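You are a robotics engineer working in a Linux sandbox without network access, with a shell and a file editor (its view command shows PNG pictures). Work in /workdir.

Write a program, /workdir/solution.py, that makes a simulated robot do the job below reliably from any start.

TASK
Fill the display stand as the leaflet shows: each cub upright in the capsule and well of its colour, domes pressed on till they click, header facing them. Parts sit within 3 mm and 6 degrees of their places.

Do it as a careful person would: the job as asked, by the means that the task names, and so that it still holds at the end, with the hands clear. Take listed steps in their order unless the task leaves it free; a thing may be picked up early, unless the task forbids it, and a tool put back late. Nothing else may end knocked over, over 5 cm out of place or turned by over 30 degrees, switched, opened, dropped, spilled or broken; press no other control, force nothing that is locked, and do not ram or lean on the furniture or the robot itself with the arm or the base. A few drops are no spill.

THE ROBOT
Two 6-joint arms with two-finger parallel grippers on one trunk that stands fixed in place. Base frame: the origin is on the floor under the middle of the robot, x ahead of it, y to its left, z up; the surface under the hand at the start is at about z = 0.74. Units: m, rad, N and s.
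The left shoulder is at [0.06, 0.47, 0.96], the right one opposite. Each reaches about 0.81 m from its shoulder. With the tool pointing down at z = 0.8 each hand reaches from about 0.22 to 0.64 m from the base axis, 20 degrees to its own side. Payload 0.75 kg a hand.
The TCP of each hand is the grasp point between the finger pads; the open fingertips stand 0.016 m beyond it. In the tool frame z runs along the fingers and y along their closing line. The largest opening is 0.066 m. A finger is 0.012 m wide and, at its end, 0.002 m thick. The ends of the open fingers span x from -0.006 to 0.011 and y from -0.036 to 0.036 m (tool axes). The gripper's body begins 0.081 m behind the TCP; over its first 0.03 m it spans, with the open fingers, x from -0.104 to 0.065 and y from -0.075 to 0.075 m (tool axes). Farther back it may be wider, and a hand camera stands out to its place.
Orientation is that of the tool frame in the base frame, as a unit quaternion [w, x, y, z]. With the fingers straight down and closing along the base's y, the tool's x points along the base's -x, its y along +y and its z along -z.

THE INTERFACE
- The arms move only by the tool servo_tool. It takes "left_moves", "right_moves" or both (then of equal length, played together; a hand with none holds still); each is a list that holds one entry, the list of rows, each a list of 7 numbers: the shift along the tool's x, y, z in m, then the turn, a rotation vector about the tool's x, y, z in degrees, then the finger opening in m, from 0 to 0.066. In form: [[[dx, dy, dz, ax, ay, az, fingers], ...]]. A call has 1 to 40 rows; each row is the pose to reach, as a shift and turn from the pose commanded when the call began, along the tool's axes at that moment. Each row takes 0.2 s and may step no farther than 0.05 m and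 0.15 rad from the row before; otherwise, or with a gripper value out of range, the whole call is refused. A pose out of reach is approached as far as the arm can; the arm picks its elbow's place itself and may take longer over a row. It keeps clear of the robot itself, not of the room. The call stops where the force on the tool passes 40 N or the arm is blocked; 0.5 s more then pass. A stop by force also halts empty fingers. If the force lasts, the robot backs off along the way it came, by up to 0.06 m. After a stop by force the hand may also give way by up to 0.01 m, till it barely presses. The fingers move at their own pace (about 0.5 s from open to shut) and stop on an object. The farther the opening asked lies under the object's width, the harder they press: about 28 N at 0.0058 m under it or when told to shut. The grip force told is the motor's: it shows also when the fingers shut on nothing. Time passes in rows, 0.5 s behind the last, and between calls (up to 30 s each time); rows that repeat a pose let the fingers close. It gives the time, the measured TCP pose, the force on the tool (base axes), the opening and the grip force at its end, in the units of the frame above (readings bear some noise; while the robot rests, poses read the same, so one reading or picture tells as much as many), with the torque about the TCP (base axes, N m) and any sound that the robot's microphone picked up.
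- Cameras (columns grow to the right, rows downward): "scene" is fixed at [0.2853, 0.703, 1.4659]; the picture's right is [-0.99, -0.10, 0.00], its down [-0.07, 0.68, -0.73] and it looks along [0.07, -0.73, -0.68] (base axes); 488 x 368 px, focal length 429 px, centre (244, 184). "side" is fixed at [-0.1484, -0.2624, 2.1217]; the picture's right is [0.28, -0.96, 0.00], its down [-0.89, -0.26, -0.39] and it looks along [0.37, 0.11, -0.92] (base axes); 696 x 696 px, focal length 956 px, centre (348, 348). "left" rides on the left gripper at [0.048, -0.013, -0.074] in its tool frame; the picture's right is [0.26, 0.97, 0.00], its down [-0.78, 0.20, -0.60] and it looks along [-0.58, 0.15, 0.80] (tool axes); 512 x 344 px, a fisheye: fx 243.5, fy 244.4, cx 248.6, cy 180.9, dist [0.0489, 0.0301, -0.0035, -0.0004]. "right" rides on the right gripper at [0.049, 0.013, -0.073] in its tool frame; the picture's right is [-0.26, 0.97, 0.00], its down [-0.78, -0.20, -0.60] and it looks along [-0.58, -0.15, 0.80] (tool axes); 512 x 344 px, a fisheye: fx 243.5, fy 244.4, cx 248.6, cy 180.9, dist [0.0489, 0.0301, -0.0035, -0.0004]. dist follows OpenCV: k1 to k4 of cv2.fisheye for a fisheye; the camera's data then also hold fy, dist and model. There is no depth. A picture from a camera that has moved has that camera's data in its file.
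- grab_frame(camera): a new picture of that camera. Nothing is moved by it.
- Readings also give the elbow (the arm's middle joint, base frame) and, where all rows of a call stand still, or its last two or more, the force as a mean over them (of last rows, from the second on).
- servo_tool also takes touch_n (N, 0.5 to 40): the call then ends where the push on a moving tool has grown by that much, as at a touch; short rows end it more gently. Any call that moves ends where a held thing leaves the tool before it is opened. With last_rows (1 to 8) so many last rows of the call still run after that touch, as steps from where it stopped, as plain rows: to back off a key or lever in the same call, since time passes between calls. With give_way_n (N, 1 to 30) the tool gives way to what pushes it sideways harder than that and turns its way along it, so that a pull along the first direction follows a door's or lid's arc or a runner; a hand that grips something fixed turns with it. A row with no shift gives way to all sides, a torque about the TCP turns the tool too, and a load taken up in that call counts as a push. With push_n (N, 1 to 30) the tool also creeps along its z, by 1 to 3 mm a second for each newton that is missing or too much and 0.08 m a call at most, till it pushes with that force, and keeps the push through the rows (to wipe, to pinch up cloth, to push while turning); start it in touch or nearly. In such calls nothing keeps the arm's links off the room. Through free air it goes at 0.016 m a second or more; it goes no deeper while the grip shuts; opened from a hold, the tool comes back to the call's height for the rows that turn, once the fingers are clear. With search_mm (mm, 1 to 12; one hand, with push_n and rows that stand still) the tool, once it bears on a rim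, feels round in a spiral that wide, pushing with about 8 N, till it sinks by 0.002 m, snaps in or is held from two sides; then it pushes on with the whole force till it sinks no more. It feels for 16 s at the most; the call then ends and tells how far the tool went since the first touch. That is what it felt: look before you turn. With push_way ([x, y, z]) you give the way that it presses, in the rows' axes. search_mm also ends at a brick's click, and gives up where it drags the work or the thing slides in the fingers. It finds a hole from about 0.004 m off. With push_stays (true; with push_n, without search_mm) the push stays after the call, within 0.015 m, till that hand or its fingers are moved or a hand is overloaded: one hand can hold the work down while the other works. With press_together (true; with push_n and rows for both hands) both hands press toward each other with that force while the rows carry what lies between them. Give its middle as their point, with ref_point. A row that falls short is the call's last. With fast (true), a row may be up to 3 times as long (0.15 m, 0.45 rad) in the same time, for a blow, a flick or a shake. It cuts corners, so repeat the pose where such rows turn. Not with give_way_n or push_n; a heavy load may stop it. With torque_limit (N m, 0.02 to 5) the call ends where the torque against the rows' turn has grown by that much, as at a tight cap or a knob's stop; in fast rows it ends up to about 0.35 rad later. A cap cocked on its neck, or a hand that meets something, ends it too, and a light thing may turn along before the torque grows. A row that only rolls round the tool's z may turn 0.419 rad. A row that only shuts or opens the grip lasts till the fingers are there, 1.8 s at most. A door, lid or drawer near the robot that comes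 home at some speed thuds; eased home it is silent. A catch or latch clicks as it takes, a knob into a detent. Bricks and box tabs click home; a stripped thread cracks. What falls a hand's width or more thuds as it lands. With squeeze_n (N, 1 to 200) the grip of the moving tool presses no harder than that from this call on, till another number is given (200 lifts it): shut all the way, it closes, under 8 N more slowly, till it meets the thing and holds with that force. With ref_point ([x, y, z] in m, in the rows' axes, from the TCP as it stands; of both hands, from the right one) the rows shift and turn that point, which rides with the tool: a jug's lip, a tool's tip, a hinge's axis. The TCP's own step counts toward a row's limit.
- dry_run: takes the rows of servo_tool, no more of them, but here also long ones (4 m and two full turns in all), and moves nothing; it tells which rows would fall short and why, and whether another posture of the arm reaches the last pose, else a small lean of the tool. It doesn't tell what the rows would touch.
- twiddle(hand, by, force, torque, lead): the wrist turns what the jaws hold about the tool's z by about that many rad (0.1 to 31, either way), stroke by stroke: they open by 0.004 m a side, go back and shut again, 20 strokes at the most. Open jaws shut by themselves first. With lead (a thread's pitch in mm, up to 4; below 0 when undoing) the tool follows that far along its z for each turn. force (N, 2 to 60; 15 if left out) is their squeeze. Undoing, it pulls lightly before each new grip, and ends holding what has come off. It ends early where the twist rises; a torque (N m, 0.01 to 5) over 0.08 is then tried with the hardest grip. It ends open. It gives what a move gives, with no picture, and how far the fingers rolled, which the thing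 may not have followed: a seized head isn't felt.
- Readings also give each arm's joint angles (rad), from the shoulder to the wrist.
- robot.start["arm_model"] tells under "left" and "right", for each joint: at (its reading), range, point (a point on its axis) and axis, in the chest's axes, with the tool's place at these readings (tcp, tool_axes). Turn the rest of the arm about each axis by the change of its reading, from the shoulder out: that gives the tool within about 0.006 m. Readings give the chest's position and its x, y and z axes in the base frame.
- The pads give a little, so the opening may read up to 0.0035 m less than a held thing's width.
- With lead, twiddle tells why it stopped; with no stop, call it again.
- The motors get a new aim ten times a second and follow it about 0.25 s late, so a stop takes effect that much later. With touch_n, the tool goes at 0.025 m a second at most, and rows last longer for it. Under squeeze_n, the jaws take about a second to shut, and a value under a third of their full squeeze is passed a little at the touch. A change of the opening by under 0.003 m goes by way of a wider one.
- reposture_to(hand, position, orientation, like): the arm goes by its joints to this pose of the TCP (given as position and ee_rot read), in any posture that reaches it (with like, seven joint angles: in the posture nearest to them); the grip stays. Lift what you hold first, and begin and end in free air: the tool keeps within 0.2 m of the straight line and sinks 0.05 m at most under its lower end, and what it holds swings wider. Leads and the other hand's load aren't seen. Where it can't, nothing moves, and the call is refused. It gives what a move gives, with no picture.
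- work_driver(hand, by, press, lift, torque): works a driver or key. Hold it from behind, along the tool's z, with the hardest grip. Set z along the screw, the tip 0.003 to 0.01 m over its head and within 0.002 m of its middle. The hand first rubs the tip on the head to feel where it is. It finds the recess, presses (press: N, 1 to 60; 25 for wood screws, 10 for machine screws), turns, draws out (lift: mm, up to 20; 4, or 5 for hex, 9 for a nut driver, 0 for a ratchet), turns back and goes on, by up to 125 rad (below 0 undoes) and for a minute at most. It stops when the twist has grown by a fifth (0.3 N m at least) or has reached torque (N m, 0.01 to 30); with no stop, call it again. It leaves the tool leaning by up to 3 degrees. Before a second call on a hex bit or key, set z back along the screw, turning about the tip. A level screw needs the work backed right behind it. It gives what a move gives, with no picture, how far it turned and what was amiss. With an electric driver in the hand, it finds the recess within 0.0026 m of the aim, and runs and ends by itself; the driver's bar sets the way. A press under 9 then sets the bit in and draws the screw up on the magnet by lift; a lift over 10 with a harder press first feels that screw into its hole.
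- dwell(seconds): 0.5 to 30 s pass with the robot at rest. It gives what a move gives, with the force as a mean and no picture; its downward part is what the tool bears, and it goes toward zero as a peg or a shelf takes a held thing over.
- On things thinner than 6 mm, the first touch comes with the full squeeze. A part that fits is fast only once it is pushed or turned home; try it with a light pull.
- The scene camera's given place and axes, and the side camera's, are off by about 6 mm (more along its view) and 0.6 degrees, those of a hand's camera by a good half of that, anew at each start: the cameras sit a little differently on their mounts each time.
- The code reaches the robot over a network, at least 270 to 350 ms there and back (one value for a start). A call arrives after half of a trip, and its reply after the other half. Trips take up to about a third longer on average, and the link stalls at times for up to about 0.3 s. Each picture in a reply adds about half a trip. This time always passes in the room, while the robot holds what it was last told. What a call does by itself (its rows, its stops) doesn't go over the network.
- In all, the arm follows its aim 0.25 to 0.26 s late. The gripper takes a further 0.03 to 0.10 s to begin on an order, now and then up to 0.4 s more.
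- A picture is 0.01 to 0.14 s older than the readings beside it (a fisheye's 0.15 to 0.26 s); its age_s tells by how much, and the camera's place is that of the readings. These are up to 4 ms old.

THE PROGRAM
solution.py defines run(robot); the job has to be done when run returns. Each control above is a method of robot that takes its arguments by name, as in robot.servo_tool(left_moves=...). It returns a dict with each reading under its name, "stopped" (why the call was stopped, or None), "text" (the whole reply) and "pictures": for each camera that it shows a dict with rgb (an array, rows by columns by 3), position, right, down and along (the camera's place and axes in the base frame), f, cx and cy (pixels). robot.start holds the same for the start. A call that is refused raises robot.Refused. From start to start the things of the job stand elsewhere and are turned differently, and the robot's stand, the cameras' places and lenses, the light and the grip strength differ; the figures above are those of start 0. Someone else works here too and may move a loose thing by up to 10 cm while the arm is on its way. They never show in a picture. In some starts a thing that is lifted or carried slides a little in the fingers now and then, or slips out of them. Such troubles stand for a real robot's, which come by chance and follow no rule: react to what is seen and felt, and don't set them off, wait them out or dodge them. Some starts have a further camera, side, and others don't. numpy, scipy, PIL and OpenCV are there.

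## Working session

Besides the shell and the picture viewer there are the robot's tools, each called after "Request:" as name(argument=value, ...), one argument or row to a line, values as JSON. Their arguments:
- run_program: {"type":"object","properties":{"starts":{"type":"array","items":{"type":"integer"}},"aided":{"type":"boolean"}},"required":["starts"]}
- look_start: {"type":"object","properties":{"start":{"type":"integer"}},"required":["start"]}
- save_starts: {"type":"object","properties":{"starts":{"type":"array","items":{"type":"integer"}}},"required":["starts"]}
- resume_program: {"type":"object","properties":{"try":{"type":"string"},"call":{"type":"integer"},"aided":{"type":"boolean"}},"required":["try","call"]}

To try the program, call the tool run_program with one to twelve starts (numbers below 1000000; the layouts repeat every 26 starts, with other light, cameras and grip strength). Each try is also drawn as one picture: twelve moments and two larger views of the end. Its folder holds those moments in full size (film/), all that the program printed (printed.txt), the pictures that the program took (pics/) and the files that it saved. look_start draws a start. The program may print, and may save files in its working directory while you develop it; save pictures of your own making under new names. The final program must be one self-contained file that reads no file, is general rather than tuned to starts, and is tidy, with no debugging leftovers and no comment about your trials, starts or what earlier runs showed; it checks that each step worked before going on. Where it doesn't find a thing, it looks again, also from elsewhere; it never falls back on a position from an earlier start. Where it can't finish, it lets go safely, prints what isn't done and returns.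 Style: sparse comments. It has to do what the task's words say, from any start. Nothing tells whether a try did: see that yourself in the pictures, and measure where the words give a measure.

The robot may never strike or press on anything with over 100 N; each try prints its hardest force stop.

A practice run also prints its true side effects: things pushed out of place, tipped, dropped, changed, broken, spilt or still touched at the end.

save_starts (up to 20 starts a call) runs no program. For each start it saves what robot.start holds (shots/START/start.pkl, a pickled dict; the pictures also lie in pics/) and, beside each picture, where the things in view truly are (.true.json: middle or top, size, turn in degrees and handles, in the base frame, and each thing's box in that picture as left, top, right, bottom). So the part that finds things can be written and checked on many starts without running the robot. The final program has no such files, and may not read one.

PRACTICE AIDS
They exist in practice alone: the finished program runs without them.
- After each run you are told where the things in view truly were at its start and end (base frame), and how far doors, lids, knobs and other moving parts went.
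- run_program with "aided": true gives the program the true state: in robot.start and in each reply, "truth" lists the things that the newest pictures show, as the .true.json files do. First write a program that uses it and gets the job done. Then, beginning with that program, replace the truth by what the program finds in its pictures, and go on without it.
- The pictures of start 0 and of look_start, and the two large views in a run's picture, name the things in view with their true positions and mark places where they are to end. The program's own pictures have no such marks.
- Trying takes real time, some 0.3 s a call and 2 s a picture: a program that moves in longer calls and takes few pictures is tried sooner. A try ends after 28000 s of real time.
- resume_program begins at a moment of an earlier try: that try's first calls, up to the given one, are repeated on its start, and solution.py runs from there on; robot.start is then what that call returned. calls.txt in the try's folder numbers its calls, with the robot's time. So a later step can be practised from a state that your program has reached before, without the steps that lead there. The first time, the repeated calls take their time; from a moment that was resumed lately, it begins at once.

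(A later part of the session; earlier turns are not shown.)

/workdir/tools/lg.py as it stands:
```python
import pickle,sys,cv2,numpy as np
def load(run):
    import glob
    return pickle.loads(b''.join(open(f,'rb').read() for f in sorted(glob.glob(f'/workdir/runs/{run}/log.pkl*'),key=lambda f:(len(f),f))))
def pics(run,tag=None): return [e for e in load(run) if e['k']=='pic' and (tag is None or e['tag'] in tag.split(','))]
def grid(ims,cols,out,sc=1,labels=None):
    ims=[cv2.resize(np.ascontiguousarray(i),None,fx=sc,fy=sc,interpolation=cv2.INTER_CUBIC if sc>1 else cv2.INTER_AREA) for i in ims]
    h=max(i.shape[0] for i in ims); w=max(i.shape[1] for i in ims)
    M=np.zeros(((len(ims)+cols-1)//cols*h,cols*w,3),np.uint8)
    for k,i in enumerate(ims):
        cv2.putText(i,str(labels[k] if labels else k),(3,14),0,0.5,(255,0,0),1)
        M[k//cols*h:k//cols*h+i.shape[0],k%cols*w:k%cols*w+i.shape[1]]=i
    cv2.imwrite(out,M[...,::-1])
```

```bash
cd /workdir && wc -l src/*.py solution.py && cat src/i_job.py
```

```text
   111 src/a_geom.py
   264 src/b_arm.py
   121 src/c_view.py
   208 src/d_fit.py
   146 src/e_shapes.py
   144 src/f_find.py
   348 src/g_plan.py
   265 src/h_scene.py
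   605 src/i_job.py
  2212 solution.py
  4424 total


# ---------------------------------------------------------------- the job

# Hand poses for looking over the table, mirrored for the right arm: x, y, z, heading and lean in degrees.
SURVEY = [(0.26, 0.50, 1.03, 0, 0), (0.40, 0.48, 1.05, 10, 5), (0.54, 0.40, 1.07, -20, 20), (0.46, 0.30, 1.04, -95, 10),
          (0.44, 0.10, 1.07, -15, 20), (0.36, 0.12, 1.04, -130, 0), (0.24, 0.08, 1.0, 0, 0), (0.28, 0.22, 1.0, -60, 20),
          (0.30, 0.10, 1.02, 45, 0)]
# The least and the most that the fingers read when they hold a part.
GAPS = {"insert": (0.048, 0.057), "cup": (0.04, 0.052), "cub": (0.014, 0.029), "dome": (0.042, 0.053), "card": (0.0006, 0.012)}
# How far a mounted part may be measured from its place: mm sideways and in height, degrees of tilt and of turn.
# A cub's turn is set right once its capsule is closed, and the dome is then judged by the cub inside.
ALLOWED = {"insert": (1.8, 2.5, 3, 1.2), "cup": (2, 2.5, 4, 360), "cub": (2.5, 7, 7, 28), "dome": (3, 7, 7, 4),
           "card": (7, 5, 8, 3)}
# The height over its seat at which a part is lined up, and within how many degrees of tilt and of turn.
LINE_UP = {"insert": (0.012, 1.5, 0.6), "cup": (0.013, 3, 360), "cub": (0.009, 2.5, 2), "dome": (0.015, 2.5, 360),
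           "card": (0.038, 1.2, 0.6)}
# How many mm a lowered part may be beside and above its seat when it is let go. The card need only be in its slots.
LET_GO = {"insert": (2, 3), "cup": (3, 4), "cub": (2.3, 3.3), "dome": (3.5, 7), "card": (3.5, 26.5)}
MOST_SURVEYS = 12
# The opening with which the fingers still fit into a cup.
WITHIN_LIP = 0.0285
# Squeeze in N. A round part that slips would shoot from fingers that press hard; a cub even as they open.
FIRM, GENTLE, LOOSE = 200, 8, 1.5


class Job:
    def __init__(self, robot):
        self.robot, self.scene, self.observer, self.surveys, self.doubtful = robot, Scene(), None, 0, []
        self.arms = [Arm(robot, side) for side in ("left", "right")]
        self.planner = Planner(self.arms, self.scene)
        for arm, other in itertools.permutations(self.arms):
            arm.other = other
            view = View(robot.start["pictures"][arm.side], arm)
            find_mount(arm, [view])
            arm.white = view.white

    def look(self, arm):
        return View(self.robot.grab_frame(camera=arm.side)["pictures"][arm.side], arm, arm.white)

    def carrier(self, thing):
        return next((arm for arm in self.arms if arm.held is thing), None)

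    def gripping(self, arm):
        return arm.held and GAPS[arm.held.kind][0] < arm.gap < GAPS[arm.held.kind][1]

    def check_grip(self, arm):
        if arm.held and not self.gripping(arm):
            raise Trouble(f"the {arm.held} is not in the {arm.side} hand")

    def travel(self, arm, goal, opening=OPEN):
        opening = 0 if arm.held else opening
        for _ in range(3):
            arrived = arm.follow(self.planner.route(arm, goal, opening), opening)
            if not arrived:
                arm.grip(None)
            self.check_grip(arm)
            if arrived or norm(arm.miss(goal)[0]) < 0.01:
                return
            arm.nudge(0.02 * UP)
        arm.failed.append(goal)
        raise Trouble(f"the {arm.side} arm was stopped on its way")

    def rise(self, arm, height=HOVER):
        start = arm.tcp
        arm.steer(shifted(start, 0.014 * UP))
        arm.steer(shifted(start, height * UP), turning=True)
        self.check_grip(arm)

    def park(self, arm):
        goal = self.planner.parking(arm)
        if norm(arm.tcp[:3, 3] - goal[:3, 3]) > 0.06:
            self.travel(arm, goal)

    def survey(self):
        """Pictures of the whole table, each time from other places. The fixed camera sees behind the card."""
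        if self.surveys == MOST_SURVEYS:
            raise Trouble("looking over the table again would not help")
        views, changes = [], NOISE[9 * self.surveys:] * (self.surveys > 0)
        self.surveys += 1
        for arm in self.arms:
            self.park(arm)
        for arm in self.arms:
            for (x, y, z, heading, lean), change in zip(SURVEY, changes):
                x, y = max(x + 0.015 * change[0], 0.3 if arm.held else 0.22), y + 0.04 * change[1]
                hand = pose((x, y * arm.sign, z), pointing((heading + 20 * change[2]) * arm.sign * DEG, lean * DEG))
                if not arm.held or self.planner.nearness(arm, hand) < 2:
                    self.travel(arm, hand)
                    views.append(self.look(arm))
            self.park(arm)
        return views + [View(self.robot.grab_frame(camera="scene")["pictures"]["scene"])]

    def explore(self):
        scene, views = self.scene, []
        for _ in range(3):
            views += self.survey()
            scene.find(views, [scene.stand, scene.insert])
            calibrate(self.arms, views, [thing for thing in (scene.stand, scene.insert) if thing.T is not None])
            scene.edge = Chart(views).near_edge()
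            scene.find(views, [thing for thing in scene.things if thing.T is None])
            if all(thing.T is not None for thing in (scene.stand, *scene.parts)):
                return
        if scene.stand.T is None:
            raise Trouble("the stand was not found")

    def look_around(self, point, arms):
        """Pictures of a place from three sides."""
        arm = min(arms, key=lambda arm: norm(arm.shoulder - point))
        self.park(arm.other)
        views, seen_along = [], [-UP]
        for _ in range(3):
            hand, _ = self.planner.vantage(arm, point, 0.3, lambda aims: sum(
                3 * np.exp(-(norm(aims - aim, axis=1) / 0.4) ** 2) for aim in seen_along[1:]) + 3 * (1 + aims[:, 2]))
            self.travel(arm, hand)
            views.append(self.look(arm))
            seen_along.append(hand[:3, :3] @ AIM)
        return views

    def take_stock(self):
        """Finds everything that lies loose anew."""
        loose = [thing for thing in self.scene.things if not thing.mounted and not self.carrier(thing)]
        self.scene.find(self.survey(), loose)

    def search_for(self, thing):
        """Looks for a thing round its last place, then at its seat if it was lost there, then all over the table."""
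        scene, seat = self.scene, self.scene.goal_of(thing)
        if thing.T is not None:
            point = np.r_[thing.middle()[:2], TABLE]
            views = self.look_around(point, self.arms)
            scene.find(views, [thing], point)
            if thing.T is None and not thing.absent and norm(point[:2] - seat[:2, 3]) < 0.05:
                thing.T = seat
                if not any(scene.see_loose(thing, view) for view in views):
                    thing.T = None
        for absent in (thing.absent, thing.absent, []):
            if thing.T is None:
                thing.absent = absent
                self.take_stock()
        if thing.T is None:
            raise Trouble(f"the {thing} was not found")

    def find_display(self, arm):
        """Looks for the stand round its last place."""
        scene = self.scene
        last, probe = scene.stand.T, Thing("insert" if scene.insert.mounted else "stand")
        chart = Chart(self.look_around(last[:3, 3], [arm]))
        _, T = chart.match(probe, norm(CELLS - last[:2, 3], axis=-1) < 0.13)
        poses = [T @ pose((0, 0.0112, 0))] if scene.insert.mounted else turned(T, (0, 180))
        scene.move_display(max(poses, key=lambda T: sum(sight(view, stand_edges, T)[1] for view in chart.views)))
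        if sum(scene.see_display(view, 20) for view in chart.views) < 2:
            scene.move_display(last)
            raise Trouble("the stand was not found")

    def look_across(self, arm, point, T, distances):
        """Takes a hand to where its camera looks at the long side of something that stands at T, its front if it can."""
        def dislike(aims):
            return 6 * (aims @ T[:3, 0]) ** 2 + (aims @ T[:3, 1] < 0) + ((aims[:, 2] + 0.64) / 0.2) ** 2

        choices = [self.planner.vantage(arm, point, distance, dislike) for distance in distances]
        self.travel(arm, choices[np.argmin([cost + k for k, (_, cost) in enumerate(choices)])][0])

    def face_card(self, arm):
        card = self.scene.card
        self.look_across(arm, card.middle(), card.T, (0.24, 0.3, 0.36))
        view = self.look(arm)
        if self.carrier(card):
            self.scene.see_held(self.carrier(card), view)
        return self.scene.see_card(view)

    def push(self, arm, thing, shift):
        """Shifts the insert by its long side with the open fingers."""
        way, planned = unit(shift), thing.T
        hand = pose(planned[:3, 3] - (INSERT[1] + 0.011) * way + 0.019 * UP, pointing(np.arctan2(way[1], way[0]), -31 * DEG))
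        self.travel(arm, shifted(hand, HOVER * UP))
        if not self.scene.see_loose(thing, self.look(arm)):
            self.search_for(thing)
        elif norm((thing.T - planned)[:3, 3]) < 0.015:
            hand = shifted(hand, (thing.T - planned)[:3, 3])
            arm.steer(shifted(hand, 0.016 * UP), turning=True)
            arm.descend(hand)
            arm.steer(shifted(hand, shift + 0.006 * way))
            self.rise(arm)
            thing.T = shifted(thing.T, shift)

    def make_room(self, arm):
        if arm.held:
            self.hand_over(arm)
        self.park(arm.other)

    def plan(self, thing):
        """The next leg for a thing, once the card is out of its way."""
        card = self.scene.card
        if not self.carrier(card) and self.planner.behind_card(thing):
            self.pick(card, self.approach(card))
            self.park(self.carrier(card))
        return self.planner.next_leg(thing, self.scene.goal_of(thing))

    def approach(self, thing):
        """Plans a leg and hovers over the thing until the picture bears the plan out, closely at the edge of reach."""
        missed = 0
        for closely in (0.002, 0.004, 0.008, 0.018, 0.018):
            if thing.T is None:
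                self.search_for(thing)
            leg = self.plan(thing)
            arm, planned = leg.arm, thing.T
            self.make_room(arm)
            shift = self.planner.push_for(thing, leg) if thing.kind == "insert" else None
            if shift is not None:
                self.push(arm, thing, shift)
                continue
            if leg.cost > IMPOSSIBLE:
                raise Trouble(f"no hand can get at the {thing}")
            seen = thing.kind != "card" or self.face_card(arm)
            if seen:
                self.travel(arm, shifted(thing.T @ leg.hold, HOVER * UP), PINCH[thing.kind][3])
                seen = thing.kind == "card" or self.scene.see_loose(thing, self.look(arm))
            if not seen:
                thing.absent += [thing.middle()] * (missed > 0)
                missed += 1
                self.search_for(thing)
                continue
            strained = arm.slack(shifted(thing.T @ leg.hold, HOVER * UP)) < -1
            if norm(apart(thing.T, planned) * (1, 1, 1, 0.1, 0.1, 0.1)) < (closely if strained else 0.018):
                return leg
        raise Trouble(f"the {thing} could not be made out")

    def take(self, arm, thing):
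        arm.grip(0, squeeze_n=FIRM if thing.kind in LONG else GENTLE)
        thing.in_hand, thing.mounted, thing.absent, arm.held = inv(arm.tcp) @ thing.T, False, [], thing
        thing.stood = tilt_of(thing.T) < 4 * DEG and not self.scene.in_cup(thing)
        if thing.kind in LONG:
            thing.in_hand = squared(thing.in_hand)
        elif thing.kind == "dome":
            thing.in_hand[1, 3] = 0
        thing.T = arm.tcp @ thing.in_hand

    def pick(self, thing, leg):
        arm, scene, in_cup = leg.arm, self.scene, self.scene.in_cup(thing)
        arm.steer(shifted(thing.T @ leg.hold, 0.014 * UP), turning=True)
        view = self.look(arm)
        if thing.kind != "card" and not scene.see_loose(thing, view, True):
            raise Trouble(f"the {thing} went out of sight")
        if in_cup:
            arm.grip(WITHIN_LIP)
        if arm.descend(thing.T @ leg.hold) > 0.009:
            arm.failed.append(arm.tcp)
            self.rise(arm)
            raise Trouble(f"the hand met something over the {thing}")
        foot = thing.T[:3, 3]
        self.take(arm, thing)
        if not self.gripping(arm) or thing.kind == "dome" and arm.gap < PINCH["dome"][2] - 0.0035:
            arm.failed.append(arm.tcp)
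            self.release(arm, in_cup)
            raise Trouble(f"the fingers got no good hold of the {thing}")
        if thing.kind == "card":
            # Pinched askew, the card swings square to the fingers and would push its holder along.
            arm.steer(shifted(arm.tcp, (foot - thing.T[:3, 3]) * (1, 1, 0) + 0.006 * UP))
        self.rise(arm)
        view = self.look(arm)
        if thing.kind != "card":
            scene.see_held(arm, view)
        if in_cup and not self.in_place(scene.matching("cup", thing), arm):
            raise Trouble(f"the {thing} has upset its cup")

    def hand_over(self, giver):
        """Passes the card to the other hand in the air."""
        taker, card = giver.other, giver.held
        for _ in range(3):
            self.park(taker)
            spot, hold = self.planner.passing(giver, self.scene.goal_of(card))
            self.travel(giver, spot @ inv(card.in_hand))
            if not self.face_card(taker):
                raise Trouble("the card could not be made out")
            if tilt_of(card.T) < 6 * DEG:
                break
        hand, given = card.T @ hold, card.in_hand
        self.travel(taker, hand @ STAND_OFF, PINCH["card"][3])
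        taker.steer(hand @ pose(-0.02 * UP), turning=True)
        taker.steer(hand)
        self.take(taker, card)
        leaving = giver if self.gripping(taker) else taker
        leaving.held, card.in_hand = None, card.in_hand if leaving is giver else given
        leaving.grip(PINCH["card"][3])
        leaving.steer(leaving.tcp @ STAND_OFF)
        self.park(leaving)
        if leaving is taker:
            raise Trouble(f"the {taker.side} hand missed the card")

    def release(self, arm, cramped=False):
        """Lets go and lifts the hand. Inside a cup's lip, the fingers may open only a little."""
        thing, arm.held = arm.held, None
        if thing.kind == "cub":
            arm.grip(0, squeeze_n=LOOSE)
        if cramped:
            arm.grip(max(arm.gap + 0.0032, 0.0255))
            arm.steer(shifted(arm.tcp, 0.009 * UP))
        arm.grip(PINCH[thing.kind][3])
        self.rise(arm, HOVER - 0.009 * cramped)

    def set_down(self, arm, goal):
        """Puts the held thing on the table."""
        self.park(arm.other)
        self.travel(arm, shifted(goal @ inv(arm.held.in_hand), HOVER * UP))
        self.scene.see_held(arm, self.look(arm))
        arm.steer(shifted(goal @ inv(arm.held.in_hand), 0.012 * UP), turning=True)
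        if arm.descend(shifted(goal @ inv(arm.held.in_hand), -0.005 * UP), 1) > 0.018:
            arm.bumped = True
            raise Trouble(f"the {arm.held} met something over the table")
        self.check_grip(arm)
        self.release(arm)

    def see_both(self, arm, doubt=2.5):
        """Measures the held part and the display. False if the display isn't there.
        The insert hides most of the display from its own hand's camera, and that camera sees the card edge on."""
        thing, scene = arm.held, self.scene
        self.check_grip(arm)
        own = self.look(arm)
        if thing is not scene.card:
            scene.see_held(arm, own)
        if not self.observer:
            return scene.see_display(own, doubt, thing)
        across = self.look(self.observer)
        if thing is scene.insert:
            scene.register(across, [thing])
        if (thing is scene.insert or doubt > 5) and not scene.see_display(across, doubt):
            return False
        scene.see_display(own, max(doubt, 4), thing)
        if thing is scene.card:
            if not scene.register(across, scene.display):
                return False
            if not scene.see_held(arm, across):
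                raise Trouble("the card could not be made out in the hand")
        if scene.see_against_display(thing, [own, across], prior((4, 0.7, 4), (0.7, 2, 0.7), arm.tcp[:3, :3])):
            thing.in_hand = inv(arm.tcp) @ thing.T
        return True

    def holding(self, arm, place, height):
        """The hand's pose that holds its part at a height over a place on the stand."""
        return shifted(self.scene.stand.T @ place @ inv(arm.held.in_hand), height * UP)

    def bring_over(self, arm, place):
        """Carries the held part over its place. The other hand's camera watches a long part."""
        thing, stand = arm.held, self.scene.stand
        self.observer = arm.other if thing.kind in LONG else None
        for found_anew in (False, True):
            self.park(arm.other)
            self.travel(arm, self.holding(arm, place, 0.08 if self.observer else HOVER))
            if self.observer:
                self.look_across(self.observer, stand.T[:3, 3] + thing.height / 2 * UP, stand.T, (0.3, 0.36, 0.42))
            if self.see_both(arm, 12) and (found_anew or self.scene.ends_fit(self.look(self.observer or arm))):
                return
            self.find_display(self.observer or arm)
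        raise Trouble("the stand could not be made out")

    def line_up(self, arm, place):
        """Steers the held part by sight until it is square over its place."""
        height, most_tilt, most_turn = LINE_UP[arm.held.kind]
        for leeway in (1, 1, 1.3, 1.6, 2, 2):
            arm.glide(self.holding(arm, place, height), 3)
            if not self.see_both(arm):
                raise Trouble("the stand went out of sight")
            shift, rotation = arm.miss(self.holding(arm, place, height))
            if max(norm(shift[:2]) / 0.001, norm(rotation[:2]) / DEG / most_tilt, abs(rotation[2]) / DEG / most_turn) < leeway:
                return

    def ends_off(self, thing, place):
        """How many mm each end of a part is off its place."""
        ends = np.outer((-1, 1), (thing.sizes[0, 2], 0, 0))
        return 1000 * (apply(inv(self.scene.stand.T @ place) @ thing.T, ends) - ends)

    def may_let_go(self, thing, place):
        off, (most_beside, most_above) = self.ends_off(thing, place), LET_GO[thing.kind]
        return norm(off[:, :2], axis=1).max() < most_beside and off[:, 2].max() < most_above

    def lift_out(self, arm, place):
        lowest = 0.001 * self.ends_off(arm.held, place)[:, 2].min()
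        arm.steer(shifted(arm.tcp, (LINE_UP[arm.held.kind][0] - lowest) * UP))

    def lower(self, arm, place):
        """Lowers the held part into its place. False if it sticks.
        Where one end of the insert is held up, it tries once more towards the other end."""
        thing = arm.held
        arm.sink(self.holding(arm, place, -0.003))
        self.see_both(arm)
        if thing.kind == "insert" and not self.may_let_go(thing, place):
            off = self.ends_off(thing, place)
            aside = np.clip(0.0004 * (off[0, 2] - off[1, 2]), -0.002, 0.002)
            arm.descend(self.holding(arm, place @ pose((aside, 0, 0)), -0.003), 1)
            self.see_both(arm)
        return self.may_let_go(thing, place)

    def slot_card(self, arm, place):
        """Feels the card into its slots; where one end is held up, the next try aims towards the other. False if it sticks."""
        for step in (0.0013, 0.001, 0.0008, 0.0008, 0):
            goal = shifted(arm.tcp, -0.021 * UP)
            arm.sink(goal)
            self.see_both(arm)
            if arm.miss(goal)[0][2] > -0.003 or not step:
                break
            off = self.ends_off(arm.held, place)
            place = place @ pose((step * np.sign(off[0, 2] - off[1, 2] - off[:, 0].sum()), 0, 0))
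            self.lift_out(arm, place)
            self.line_up(arm, place)
        return self.may_let_go(arm.held, place) and self.slide_home(arm)

    def slide_home(self, arm):
        """Pushed, the card would wedge. Between eased fingers it slides down its slots; if not, it is gripped again."""
        card = arm.held
        arm.grip(0.008)
        error = self.check(card, arm)
        if error is None or error[1] < ALLOWED["card"][1]:
            return True
        arm.held = None
        arm.descend(shifted(arm.tcp, (card.T @ inv(card.in_hand) - arm.tcp)[2, 3] * UP), 1)
        self.take(arm, card)
        return False

    def put_in(self, arm, place):
        """Lines the held part up over its seat, lowers it and lets go."""
        thing, clicks = arm.held, arm.clicks
        lower = self.slot_card if thing.kind == "card" else self.lower
        self.bring_over(arm, place)
        arm.glide(self.holding(arm, place, LINE_UP[thing.kind][0] + 0.012))
        if thing.kind in ROUND:
            arm.grip(0, squeeze_n=FIRM)
        self.see_both(arm, 4)
        for _ in range(4):
            self.line_up(arm, place)
            sag = arm.sag
            if lower(arm, place) or arm.clicks > clicks:
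                break
            self.lift_out(arm, place)
        else:
            arm.failed.append(self.holding(arm, place, 0))
            raise Trouble(f"the {thing} would not go into its seat")
        if thing.kind == "dome":
            for _ in range(6):
                if arm.clicks == clicks:
                    arm.bear_down(5)
            arm.unload(sag)
            if arm.clicks == clicks:
                raise Trouble(f"the {thing} did not click")
            self.turn_capsule(arm)
        self.release(arm, thing.kind == "cub")

    def check(self, thing, arm):
        """Looks at a seated part, or through a dome at its cub, and returns how far that is off its place."""
        scene, views = self.scene, [self.look(camera) for camera in (arm, self.observer) if camera]
        scene.see_display(views[0], 3, thing)
        if thing.kind != "dome":
            thing.mounted = thing.kind == "cup"
            return scene.error_of(thing, views)
        cub = scene.matching("cub", thing)
        error, cub.T = scene.error_of(cub, views), scene.goal_of(cub)
        return error

    def looks_down(self, arm, thing):
        """Only a steep view shows how a cub is turned."""
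        return unit((arm.tcp @ arm.mount)[:3, 3] - thing.middle())[2] > np.cos(40 * DEG)

    def swivel(self, arm, degrees):
        """Turns the closed capsule in its well."""
        goal = turned(arm.held.T, np.clip(degrees, -20, 20)) @ inv(arm.held.in_hand)
        arm.steer(shifted(goal, 0.0015 * UP), turning=True)
        arm.descend(goal)

    def turn_capsule(self, arm):
        """The click may jolt the cub round. Turns it back to the front, if the hand's camera sees it well enough."""
        for _ in range(3 * self.looks_down(arm, arm.held)):
            error = self.check(arm.held, arm)
            if error is None or abs(error[3]) < 1.5:
                return
            self.swivel(arm, -error[3])

    def inspect(self, thing, arm):
        """Checks a part that has been let go, a cub from above."""
        if thing.kind in ("cub", "dome") and not self.looks_down(arm, thing):
            self.travel(arm, self.planner.vantage(arm, thing.middle(), 0.15, lambda aims: 30 * (1 + aims[:, 2]))[0])
            self.scene.see_display(self.look(arm), 12)
        return self.check(thing, arm)

    def in_place(self, thing, arm):
        error = self.inspect(thing, arm)
        thing.mounted = error is not None and all(abs(error) < ALLOWED[thing.kind])
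        if thing.mounted or error is None:
            thing.T = self.scene.goal_of(thing)
        return thing.mounted

    def true_up(self, dome, arm):
        """Checks a closed capsule, and turns it again while its cub does not face the front."""
        for again in (True, True, True, False):
            dome.mounted = True
            error = self.inspect(dome, arm)
            if error is None or abs(error[3]) < ALLOWED["dome"][3] or not again:
                break
            self.travel(arm, shifted(dome.T @ inv(dome.in_hand), HOVER * UP), PINCH["dome"][3])
            if not self.scene.see_display(self.look(arm), 12, dome):
                break
            arm.steer(shifted(dome.T @ inv(dome.in_hand), 0.014 * UP), turning=True)
            self.scene.see_display(self.look(arm), 3, dome)
            arm.descend(dome.T @ inv(dome.in_hand))
            self.take(arm, dome)
            self.swivel(arm, -error[3])
            self.release(arm)
        if error is None or any(abs(error) > ALLOWED["dome"]):
            self.doubtful.append(self.scene.matching("cub", dome))

    def recover(self):
        """After trouble, sets down what a hand still holds and lifts the hands clear. After a bump, looks round."""
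        for arm in self.arms:
            thing = arm.held
            if thing and not self.gripping(arm):
                arm.held = None
                self.rise(arm)
                self.search_for(thing)
            elif thing and thing.lowest(thing.T) < TABLE + 0.08:
                self.rise(arm, 0.02)
        if any(arm.bumped for arm in self.arms):
            self.take_stock()
        for arm in self.arms:
            arm.bumped = False
            if arm.held and arm.held.kind != "card":
                self.set_down(arm, self.planner.spot_for(arm))

    def fetch_card(self):
        """Gets the card into a hand that can mount it and returns that arm."""
        card, planner = self.scene.card, self.planner
        if not self.carrier(card):
            self.pick(card, self.approach(card))
        goal = self.scene.goal_of(card)
        enough = planner.ends(card, goal, planner.blocks(card)).min() + 10
        for _ in range(3):
            if planner.effort_at(self.carrier(card), goal) < enough:
                return self.carrier(card)
            self.hand_over(self.carrier(card))
        raise Trouble("no hand can bring the card to its slot")

    def fetch(self, thing):
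        """Gets a part into a hand that can mount it and returns that arm and the place, or moves the part nearer."""
        if thing is self.scene.card:
            return self.fetch_card(), self.scene.place_of(thing)
        leg = self.approach(thing)
        place = inv(self.scene.stand.T) @ leg.goal
        self.pick(thing, leg)
        if norm((place - self.scene.place_of(thing))[:3, 3]) < 1e-6:
            return leg.arm, place
        self.set_down(leg.arm, leg.goal)
        return None, None

    def mount(self, thing):
        """Brings a part to its place, by way of the table where need be, and tries again after trouble.
        Parts that the filled display would hem in are moved out first."""
        hemmed_in = [part for part in self.scene.parts if self.planner.hemmed_in(part)]
        for _ in range(12):
            try:
                self.recover()
                while hemmed_in:
                    self.fetch(hemmed_in.pop())
                if thing.kind == "cub" and not self.scene.matching("cup", thing).mounted:
                    self.mount(self.scene.matching("cup", thing))
                arm, place = self.fetch(thing)
                if arm:
                    self.put_in(arm, place)
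                    if thing.kind == "dome":
                        self.true_up(thing, arm)
                    elif not self.in_place(thing, arm):
                        print(f"the {thing} does not sit right")
            except Trouble as trouble:
                print(trouble)
            if thing.mounted:
                return
            if thing.T is None:
                break
        raise Trouble(f"the {thing} could not be put in place")

    def fill(self):
        self.explore()
        for part in self.scene.parts:
            self.mount(part)
        self.doubtful += self.scene.fallen_cubs(self.look(self.observer))

    def stow_card(self):
        """Where the job is given up with the card in hand, its slots are the safest place for it."""
        if self.carrier(self.scene.card) and self.scene.before(self.scene.card):
            self.mount(self.scene.card)

    def finish(self):
        """Empties the hands and takes them clear of the work."""
        self.recover()
        for arm in sorted(self.arms, key=lambda arm: arm is not self.observer):
            if arm.held:
                slot = shifted(self.scene.holder.T, 0.006 * UP)
                self.set_down(arm, slot if self.planner.effort_at(arm, slot) < HOPELESS else self.planner.spot_for(arm))
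            self.park(arm)


def run(robot):
    job = Job(robot)
    for step in (job.fill, job.stow_card, job.finish, job.finish, job.finish):
        try:
            step()
        except (Trouble, robot.Refused) as trouble:
            print(trouble)
    missing = [str(part) for part in job.scene.parts if not part.mounted or part in job.doubtful]
    print("not done: " + ", ".join(missing) if missing else "done")
```

```bash
cd /workdir && cat src/g_plan.py
```

```text
# ---------------------------------------------------------------- planning

TRUNK = np.array([(0, 0, 0, 0.175, 0.7, 0, 0, 0.83), (0, 0, 0, 0.16, 0.7, 0, 0, 0.92)]
                 + [(0.06, y, 0, 0, 0, radius, 0, top) for y in (-0.47, 0.47) for radius, top in ((0.1, 1.0), (0.06, 1.1))])
HOVER = 0.045
STAND_OFF = pose(-0.06 * UP)
# The direction, in tool axes, in which a hand camera has the clearest view.
AIM = np.array([-0.35, 0, 0.94])
RELAY_COST, PASSING_COST, HOPELESS, IMPOSSIBLE = 3.0, 8.0, 30.0, 250.0
BODY = 0.001 * np.array(
    [(x, y, -81) for x in (-28, 0, 28) for y in range(-75, 76, 25)]
    + [(x, y, -100) for x in (-28, 28) for y in range(-63, 64, 25)]
    + [(x, y, -78) for x in (47, 65) for y in (-33, -11, 11, 33)]
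    + [(x, y, z) for x, z in ((-55, -90), (-72, -88), (-88, -88), (-102, -91), (-108, -104), (-113, -118), (-118, -132))
       for y in (-36, -12, 12, 36)]
    + [(45 * x, 45 * y, z) for x, y, _ in around(8) for z in (-120, -140, -200, -240)])
# Where a part is pinched: height, how far the fingertips reach below that, its width, and the opening for it.
PINCH = {"insert": (0.0105, 0.003, 0.054, OPEN), "cup": (0.0165, 0.0045, 0.049, 0.064),
         "cub": (HEAD[2], 0.0055, 0.022, 0.04), "dome": (0.0045, 0.0025, 0.05, 0.064),
         "card": (0.082, 0.006, 0.003, 0.03)}


def fingers(opening):
    s = np.array([0, 0.06, 0.14, 0.25, 0.4, 0.6, 0.8, 1])[:, None, None]
    points = np.r_[((1 - s) * FINGER[0, :4] + s * FINGER[0, 4:]).reshape(-1, 3), FINGER[1, :6]]
    return np.r_[finger_points(points, opening, -1), finger_points(points, opening, 1)]


def in_blocks(points, blocks):
    """Each point in the frame of each block: along, across and height."""
    dx, dy = points[..., 0, None] - blocks[:, 0], points[..., 1, None] - blocks[:, 1]
    cos, sin = np.cos(blocks[:, 2]), np.sin(blocks[:, 2])
    return cos * dx + sin * dy, cos * dy - sin * dx, points[..., -1, None]


def room_beside(points, blocks):
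    """How far each point lies outside each block, seen from above."""
    x, y, _ = in_blocks(points, blocks)
    x, y = np.abs(x) - blocks[:, 3], np.abs(y) - blocks[:, 4]
    return np.hypot(np.maximum(x, 0), np.maximum(y, 0)) + np.minimum(np.maximum(x, y), 0) - blocks[:, 5]


def crowding(hands, points, blocks, scale=0.003):
    """Grows as points of the hand come near blocks or the table. Points far from the fingertips need more room."""
    if hands.ndim > 2 and len(hands) > 64:
        return np.concatenate([crowding(some, points, blocks, scale) for some in np.array_split(hands, len(hands) // 32)])
    margin = 0.08 * np.maximum(FINGER[0, 0, 2] - points[:, 2], 0)[:, None]
    points = apply(hands, points)
    near = norm(blocks[:, :2] - hands[..., :2, 3].reshape(-1, 1, 2), axis=-1).min(0)
    blocks = blocks[near < 0.24 + norm(blocks[:, 3:6], axis=1)]
    z = points[..., 2:]
    room = np.concatenate([np.maximum(room_beside(points, blocks) - margin, 3 * (z - margin - blocks[:, 7])),
                           3 * (z - margin - TABLE) + 0.004], -1).min(-2)
    return 5 * (np.exp(-np.maximum(room, -0.03) / scale) + 20 * np.maximum(-room, 0) / scale).sum(-1)


def straining(arm, hands):
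    """Grows as joints near their limits, and near poses at which the arm has fallen short."""
    slack = arm.slack(hands)
    cost = np.where(slack < -1, HOPELESS * (1 - 0.07 * slack), 2 * np.exp(-1.12 * np.maximum(slack, -1)))
    for T in arm.failed:
        cost = cost + 8 * np.exp(-(((hands - T) * (3, 3, 3, 18)) ** 2).sum((-1, -2)))
    return cost


def hidden(points, eye, blocks):
    """Which points lie behind or inside blocks."""
    facing = np.arctan2(eye[1] - blocks[:, 1], eye[0] - blocks[:, 0])
    blocks = np.c_[blocks[:, :2], np.where(blocks[:, 5] > 0, facing, blocks[:, 2]), blocks[:, 3:]]
    half = blocks[:, 3:5] + blocks[:, 5:6] * (0.8, 1)
    low, high = np.c_[-half, blocks[:, 6]], np.c_[half, blocks[:, 7]]
    start, end = (np.stack(np.broadcast_arrays(*in_blocks(p, blocks)), -1) for p in (points, eye[None]))
    a, b = (low - start) / (end - start + 1e-12), (high - start) / (end - start + 1e-12)
    enter, leave = np.minimum(a, b).max(-1), np.maximum(a, b).min(-1)
    return ((enter < leave) & (leave > 0.01) & (enter < 1)).any(-1)


@functools.lru_cache(None)
def holds(kind):
    """Hand poses in a part's frame, by way of holding and heading, as it is picked and once the fingers have squared it,
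    and how awkward each is. A small part is best held under the camera, and a cub by its face and the back of its head."""
    height, depth = PINCH[kind][:2]
    long = kind in LONG
    headings = np.arange(0, 360, 180 if long else 10) * DEG
    leans = np.arange(-45, {"card": 76, "cub": 106}.get(kind, 61), 5 if long else 7.5) * DEG
    places = {"insert": (0, -0.015, 0.015), "card": np.arange(-0.09, 0.091, 0.015)}.get(kind, (0,))
    skews = (0, -5, 5, -10, 10, -15, 15, -20, 20, -27, 27) if kind == "card" else (0,)
    best_lean, give = {"cub": (-24, 30), "dome": (-10, 40), "cup": (-5, 45), "insert": (-10, 35), "card": (0, 45)}[kind]
    picking, holding, awkward = [], [], []
    for lean, x, skew in itertools.product(leans, places, skews):
        side = np.sin(lean)
        beyond = (depth - 0.0049 * abs(side) + 0.003 * side ** 2) / max(np.cos(lean), 0.25 if long else 0.6)
        pad = np.array([0.0034 + 0.003 * side, 0, max(0.0164 - beyond, 0.006)])
        for hands, rot in ((picking, rx(skew * DEG) @ pointing(headings, lean)), (holding, pointing(headings, lean))):
            hands.append(pose((x, 0, height) - rot @ pad, rot))
        awkward.append(((lean / DEG - best_lean) / give) ** 2 + (x / (0.07 if kind == "card" else 0.015)) ** 2 + (skew / 5) ** 2)
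    across = np.minimum((np.sin(headings) / 0.15) ** 2, 2.5) + 2.5 * np.minimum((np.sin(2 * headings) / 0.5) ** 2, 1)
    return np.array(picking), np.array(holding), np.array(awkward)[:, None] + across * (kind == "cub")


def squared(in_hand):
    """A flat-sided part's pose in the hand, once the fingers have squared it."""
    pad, normal = pose((0.003, 0, 0.013)), in_hand[:3, 1] * np.sign(in_hand[1, 1])
    T = pad @ pose(rot=turn(np.arccos(min(normal[1], 1)) * unit(np.cross(normal, (0, 1, 0))))) @ inv(pad) @ in_hand
    return shifted(T, (0, -T[1, 3], 0))


def arm_blocks(arm):
    """Columns round an arm's hand and forearm."""
    T, q = arm.tcp, arm.motor
    wrist, elbow = T[:3, 3] - HAND * T[:3, 2], arm.shoulder + UPPER_ARM * (rz(q[0]) @ ry(q[1] + ELBOW_BEND))[:, 2]
    spots = [(apply(T, (0.01, 0, -0.09)), 0.09), (apply(T, (-0.07, 0, -0.11)), 0.075)]
    spots += [(wrist + s * (elbow - wrist), 0.07) for s in (0, 0.3, 0.6)]
    return np.array([(x, y, 0, 0, 0, radius, z - radius, z + radius) for (x, y, z), radius in spots])


def varied(hands, costs):
    """Which hand poses are the cheapest, leaving out those that are alike."""
    chosen, costs = [], np.array(costs, float)
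    while len(chosen) < 160 and costs.min() < np.inf:
        chosen.append(costs.argmin())
        costs[norm((hands - hands[chosen[-1]]) * (0.7, 0.7, 0.7, 9), axis=(1, 2)) < 0.2] = np.inf
    return chosen


class Leg:
    """One pick and place by one arm."""

    def __init__(self, cost, arm, hold, goal):
        self.cost, self.arm, self.hold, self.goal = cost, arm, hold, goal


def cheapest(legs):
    return min(legs, key=lambda leg: leg.cost)


class Planner:
    def __init__(self, arms, scene):
        self.arms, self.scene = arms, scene

    def blocks(self, thing=None, T=None):
        """Everything but a thing and, if it stands at T, the capsule that it is part of."""
        others = [other for other in self.scene.things if other.T is not None and other is not thing]
        if T is not None and thing.kind in CLOUDS:
            others = [other for other in others
                      if other.kind not in CLOUDS or norm((other.middle() - thing.middle(T))[:2]) > 0.02]
        return np.concatenate([TRUNK] + [other.blocks() for other in others])

    def efforts(self, thing, T, hands, blocks=None):
        """For each arm, the cost of standing and hovering at hand poses with a thing at T."""
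        costs = np.array([np.maximum(straining(arm, hands), straining(arm, shifted(hands, 1.2 * HOVER * UP)))
                          + PASSING_COST * (arm.held not in (None, thing)) for arm in self.arms])
        costs += (hands[..., 2, 1] / 0.15) ** 2 * (thing.kind != "card")
        costs += HOPELESS * ((hands[..., 2, :3] @ BODY.T).min(-1) + hands[..., 2, 3] < TABLE + 0.004)
        worth = costs.min(0) < HOPELESS
        costs[:, ~worth] += 30 * HOPELESS
        if blocks is not None and worth.any():
            costs[:, worth] += (crowding(hands[worth], fingers(PINCH[thing.kind][3]), blocks)
                                + crowding(hands[worth], BODY, np.r_[blocks, thing.blocks(T)]))
        return costs

    def ends(self, thing, T, blocks=None):
        hands, T = holds(thing.kind)[T is not thing.T], shifted(T, max(TABLE - thing.lowest(T), 0) * UP)
        return self.efforts(thing, T, T @ hands, blocks)

    def effort_at(self, arm, goal):
        """The cost of putting a thing down as it is held."""
        hands = goal[None] @ inv(arm.held.in_hand)
        return self.efforts(arm.held, goal, hands, self.blocks(arm.held))[self.arms.index(arm), 0]

    def best_leg(self, thing, pick, place, goal):
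        hands, _, awkward = holds(thing.kind)
        free = thing.kind in ROUND
        total = pick + awkward + (place.min(-1, keepdims=True) if free else place)
        arm, way, heading = np.unravel_index(total.argmin(), total.shape)
        if free:
            goal = goal @ hands[way, place[arm, way].argmin()] @ inv(hands[way, heading])
        return Leg(total.min(), self.arms[arm], hands[way, heading], goal)

    def free_spots(self, thing):
        """Bare places on the table, with what each costs."""
        spots = flat(0, 0)[None].repeat(27 * 61, 0)
        spots[:, :2, 3] = np.mgrid[0.25:0.515:0.01, -0.3:0.305:0.01].reshape(2, -1).T
        off_table = [(0, 0, 0, self.scene.edge + 0.015, 1, 0, 0, TABLE + 0.016)]
        blocks = np.concatenate([self.blocks(thing), off_table]
                                + [tray.footprint() for tray in self.scene.trays if tray.T is not None])
        room = room_beside(spots[:, :3, 3], blocks).min(1)
        chosen = []
        for k in np.argsort(-room):
            if room[k] > min(thing.reach, 0.027) + 0.02 and all(norm(spots[k] - spots[j]) > 0.035 for j in chosen):
                chosen.append(k)
        return spots[chosen], blocks

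    def handover(self, card, k, gives, giving, place):
        """The best way for arm k, with one of some holds at their costs, to hand the card to the other arm,
        each wrist keeping to its own side. Returns the cost, which hold it is, the card's pose in the air and the other arm's hold."""
        _, takes, awkward = holds(card.kind)
        spots = np.array([flat(x, y, yaw * DEG, 0.83) for x in (0.3, 0.36, 0.42) for y in (-0.08, 0, 0.08)
                          for yaw in range(0, 360, 15)])
        profile, sides = np.unique(np.r_[fingers(0)[::4], BODY] * (1, 0, 1), axis=0), []
        for arm, hands, costs in ((self.arms[k], gives, giving), (self.arms[1 - k], takes, place[1 - k] + awkward)):
            hands, costs = hands.reshape(-1, 4, 4), np.ravel(costs)
            chosen = varied(hands, costs)
            in_air = spots[:, None] @ hands[chosen]
            strain = (straining(arm, in_air) + straining(arm, in_air @ STAND_OFF)) / 2
            sides.append((chosen, costs[chosen] + strain, apply(hands[chosen], np.r_[profile, apply(STAND_OFF, profile)]),
                          arm.sign * (in_air[..., 1, 3] - HAND * in_air[..., 1, 2])))
        (given, giving, giver, giver_aside), (taken, taking, taker, taker_aside) = sides
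        room = np.array([[cdist(a, b).min() for b in taker] for a in giver])
        total = giving[:, :, None] + taking[:, None] + 20 * np.exp(-(room - 0.03) / 0.01)
        total += 20 * np.exp(-(giver_aside[:, :, None] + taker_aside[:, None] - 0.12) / 0.03)
        total += crowding(spots, card.hull(), self.blocks(card), 0.012)[:, None, None]
        spot, i, j = np.unravel_index(total.argmin(), total.shape)
        return total.min(), given[i], spots[spot], takes.reshape(-1, 4, 4)[taken[j]]

    def passing(self, arm, goal):
        """Where an arm best holds out the card, and how the other best takes it: if it can, so as to mount it."""
        card = arm.held
        place = self.ends(card, goal, self.blocks(card))
        return self.handover(card, self.arms.index(arm), inv(card.in_hand), 0, np.minimum(place, place.min() + 15))[2:]

    def relay(self, thing, pick, place, rest=np.eye(4)):
        """The best leg to a free spot, on which the thing rests in a given way, and from which it goes on."""
        (spots, taken), blocks = self.free_spots(thing), self.blocks(thing)

        def by_way_of(spot, blocks=None):
            there = self.ends(thing, spot @ rest, blocks)
            leg = self.best_leg(thing, pick, there, spot @ rest)
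            leg.cost += RELAY_COST + self.best_leg(thing, there, place, spot).cost
            leg.cost += norm(spot[:3, 3] - thing.T[:3, 3]) + crowding(spot, thing.hull() + 0.004 * UP, taken, 0.004)
            return leg

        yaws = [0] if thing.kind in ROUND else range(0, 360, 20)
        spots = sorted((T for spot in spots for T in turned(spot, yaws)), key=lambda spot: by_way_of(spot).cost)
        return cheapest(by_way_of(spot, blocks) for spot in spots[:12] + spots[12:120:9])

    def next_leg(self, thing, goal):
        """The move that takes a thing to its goal or, if that is easier or it isn't due, to where it can get there from.
        A lying cub may have to be turned on the table before it can be stood up."""
        pick, place = (self.ends(thing, T, self.blocks(thing, T)) for T in (thing.T, goal))
        if thing.kind == "cub":
            place += 2 * holds("cub")[2]
        legs = [self.best_leg(thing, pick, place, goal)] * (not self.scene.before(thing))
        if legs and legs[0].cost < RELAY_COST + pick.min() + place.min():
            return legs[0]
        if thing.kind == "card":
            picking, holding, awkward = holds(thing.kind)
            for k, arm in enumerate(self.arms):
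                cost, way, spot, _ = self.handover(thing, k, holding, pick[k] + awkward, place)
                legs.append(Leg(RELAY_COST + cost, arm, picking.reshape(-1, 4, 4)[way], spot))
        else:
            legs.append(self.relay(thing, pick, place))
        if thing.kind == "cub" and tilt_of(thing.T) > 60 * DEG:
            standing = RELAY_COST + self.ends(thing, flat(0.45, 0.2), TRUNK).min((0, 2), keepdims=True)
            rest = inv(flat(*thing.middle()[:2])) @ thing.resting(thing.T[:3, :3], TABLE)
            legs.append(self.relay(thing, pick, standing, rest))
        return cheapest(legs)

    def behind_card(self, thing):
        """True if a part can be got at only with the card out of the way."""
        rest = [other.blocks() for other in self.scene.things
                if other.T is not None and other not in (thing, self.scene.card)]
        blocked, free = (self.ends(thing, thing.T, blocks).min()
                         for blocks in (self.blocks(thing), np.concatenate([TRUNK] + rest)))
        return blocked > free + 3 * HOPELESS

    def hemmed_in(self, thing):
        """True if a loose part will be much harder to pick once the parts before it are mounted."""
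        if thing.T is None or thing.mounted or thing.kind not in CLOUDS:
            return False
        before = self.scene.before(thing)
        later = [other.blocks(self.scene.goal_of(other) if other in before else None)
                 for other in self.scene.things if other.T is not None and other is not thing]
        now, then = (self.ends(thing, thing.T, blocks).min()
                     for blocks in (self.blocks(thing), np.concatenate([TRUNK] + later)))
        return then > 1.5 * now + 6

    def push_for(self, thing, leg):
        """The shift that a long part needs away from the trunk, as far as there is room, for a hand to fit over it."""
        away = unit(thing.T[:3, 1] * (1, 1, 0)) * np.sign(thing.T[0, 1])
        lack = TRUNK[0, 3] + 0.008 - apply(leg.arm.as_read(thing.T @ leg.hold), BODY)[:, 0].min()
        blocks = self.blocks(thing)[len(TRUNK):]
        for shift in np.arange(lack, 0.011, -0.002):
            if room_beside(apply(shifted(thing.T, shift * away), thing.hull()), blocks).min() > 0.01:
                return shift * away
        return None

    def spot_for(self, arm):
        """A free place on the table for the held thing: upright or, if the hand can't manage that, as it hangs under it."""
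        thing = arm.held
        (spots, taken), hanging = self.free_spots(thing), pose(rot=pointing(0.0) @ thing.in_hand[:3, :3])
        for rest in (np.eye(4), shifted(hanging, -thing.lowest(hanging) * UP)):
            goals = np.concatenate([turned(spot, range(0, 360, 20)) for spot in spots[:25]]) @ rest
            hands = goals @ inv(thing.in_hand)
            cost = self.efforts(thing, goals[0], hands)[self.arms.index(arm)]
            cost += crowding(hands, self.outline(arm), taken) + norm(hands[:, :3, 3] - arm.tcp[:3, 3], axis=1)
            if cost.min() < HOPELESS or thing.kind in LONG:
                break
        return goals[cost.argmin()]

    def nearness(self, arm, hands):
        """Grows as the hand, or what it holds, comes near anything at poses in free air."""
        return crowding(hands, self.outline(arm), self.obstacles(arm), 0.012)

    def parking(self, arm):
        """Where a hand waits beside the work, with what it holds upright."""
        if not arm.held:
            return pose((0.26, 0.5 * arm.sign, 1.03), pointing(0.0))
        spots = np.array([flat(x, 0.5 * arm.sign, yaw * DEG, 0.93) for x in (0.28, 0.34, 0.4) for yaw in range(0, 360, 15)])
        hands = spots @ inv(arm.held.in_hand)
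        return hands[np.argmin(straining(arm, hands) + self.nearness(arm, hands) + 5 * spots[:, 0, 3]
                               + 0.1 * np.abs(arm.ik(hands)[:, 5] - arm.motor[5]))]

    def vantage(self, arm, point, distance, dislike):
        """A pose from which the hand's camera looks at a point. dislike prices the directions of view."""
        leans, headings = np.meshgrid(np.arange(-42.5, 56, 7.5) * DEG, np.arange(0, 360, 10) * DEG)
        rot = pointing(headings.ravel(), leans.ravel())
        aims = rot @ AIM
        hands = pose(point - distance * aims - rot @ arm.mount[:3, 3], rot)
        cost = straining(arm, hands) + self.nearness(arm, hands) + dislike(aims) + (arm.ik(hands)[:, 5] / 2.5) ** 2
        return hands[cost.argmin()], cost.min()

    def obstacles(self, arm):
        return np.r_[self.blocks(arm.held), arm_blocks(arm.other)]

    def outline(self, arm, opening=0):
        """Points on the hand and on what it holds."""
        points = np.r_[fingers(max(opening, arm.gap)), BODY]
        return np.r_[points, apply(arm.held.in_hand, arm.held.hull())] if arm.held else points

    def route(self, arm, goal, opening):
        """Poses that lead to a goal by the lowest path that keeps well clear of everything."""
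        points, blocks = self.outline(arm, opening), self.obstacles(arm)
        ends, paths = np.array([arm.polar(arm.tcp), arm.polar(goal)]), []
        for rise, back, lean in itertools.product((0, 0.02, 0.04, 0.07, 0.1, 0.14, 0.19), (0, 0.05, 0.12), (1, 0.2)):
            over = ends.copy()
            over[:, 2] = np.maximum(ends[:, 2], ends[:, 2].min() + rise)
            over[:, 0] = np.minimum(over[:, 0], np.sqrt(0.575 ** 2 - (over[:, 2] + HAND * np.cos(over[:, 4])
                                                                      - arm.shoulder[2]) ** 2))
            over[:, 0] = np.where(over[:, 2] > ends[:, 2], over[:, 0], ends[:, 0])
            inner = np.c_[np.minimum(over[:, 0], over[:, 0].max() - back), over[:, 1:4], lean * over[:, 4:]]
            stations = [ends[0], over[0], inner[0], inner[1], over[1], ends[1]]
            poses = arm.sweep(stations, 0.02)
            cost = crowding(poses, points, blocks, 0.012).mean() + 0.3 * straining(arm, poses).mean()
            paths.append((cost + 4 * rise + 3 * back - 0.5 * lean, stations))
        return arm.sweep(min(paths, key=lambda path: path[0])[1])
```

```bash
cd /workdir && ls -d */*044* 2>/dev/null; ls; cat tools/raw.py; D=$(ls -d */044_start120); cat $D/printed.txt | head -30; wc -l $D/calls.txt; ls $D/pics | grep png | tail -40
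```

```text
runs/044_start114
runs/044_start115
runs/044_start116
runs/044_start117
runs/044_start118
runs/044_start119
runs/044_start120
runs/044_start121
runs/044_start122
runs/044_start123
build.sh
exp
pics
runs
shots
solution.py
solution_042.py
src
src_ctx10
src_ctx11
src_ctx12
src_ctx3
src_ctx4
src_ctx5
src_ctx6
src_ctx7
src_ctx8
src_ctx9
start0
tools
v
# raw.py RUN name,name [cols] [scale]: the try's own pictures side by side
import sys,cv2,glob,numpy as np
sys.path.insert(0,'/workdir/tools')
from lg import grid
fs=[sorted(glob.glob('/workdir/runs/%s/pics/%s*.png'%(sys.argv[1],n)))[0] for n in sys.argv[2].split(',')]
grid([cv2.imread(f)[...,::-1].copy() for f in fs],int(sys.argv[3]) if len(sys.argv)>3 else 3,'/workdir/v/a.png',float(sys.argv[4]) if len(sys.argv)>4 else 1,[f.split('/')[-1] for f in fs])
the blue cub would not go into its seat
no hand can get at the blue cub
no hand can get at the blue cub
no hand can get at the blue cub
no hand can get at the blue cub
no hand can get at the blue cub
no hand can get at the blue cub
no hand can get at the blue cub
no hand can get at the blue cub
no hand can get at the blue cub
no hand can get at the blue cub
the blue cub could not be put in place
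not done: blue cub, yellow cub, pink dome, blue dome, yellow dome, card
290 runs/044_start120/calls.txt
192_right.png
193_right.png
196_right.png
198_right.png
201_right.png
206_right.png
210_left.png
214_left.png
216_left.png
222_left.png
224_left.png
225_left.png
228_left.png
232_left.png
234_left.png
237_left.png
245_left.png
248_left.png
251_left.png
253_left.png
258_left.png
260_left.png
270_left.png
272_left.png
278_left.png
282_left.png
283_left.png
285_left.png
287_left.png
290_left.png
293_left.png
295_left.png
299_left.png
302_left.png
304_left.png
307_left.png
312_left.png
316_left.png
322_left.png
333_right.png
```

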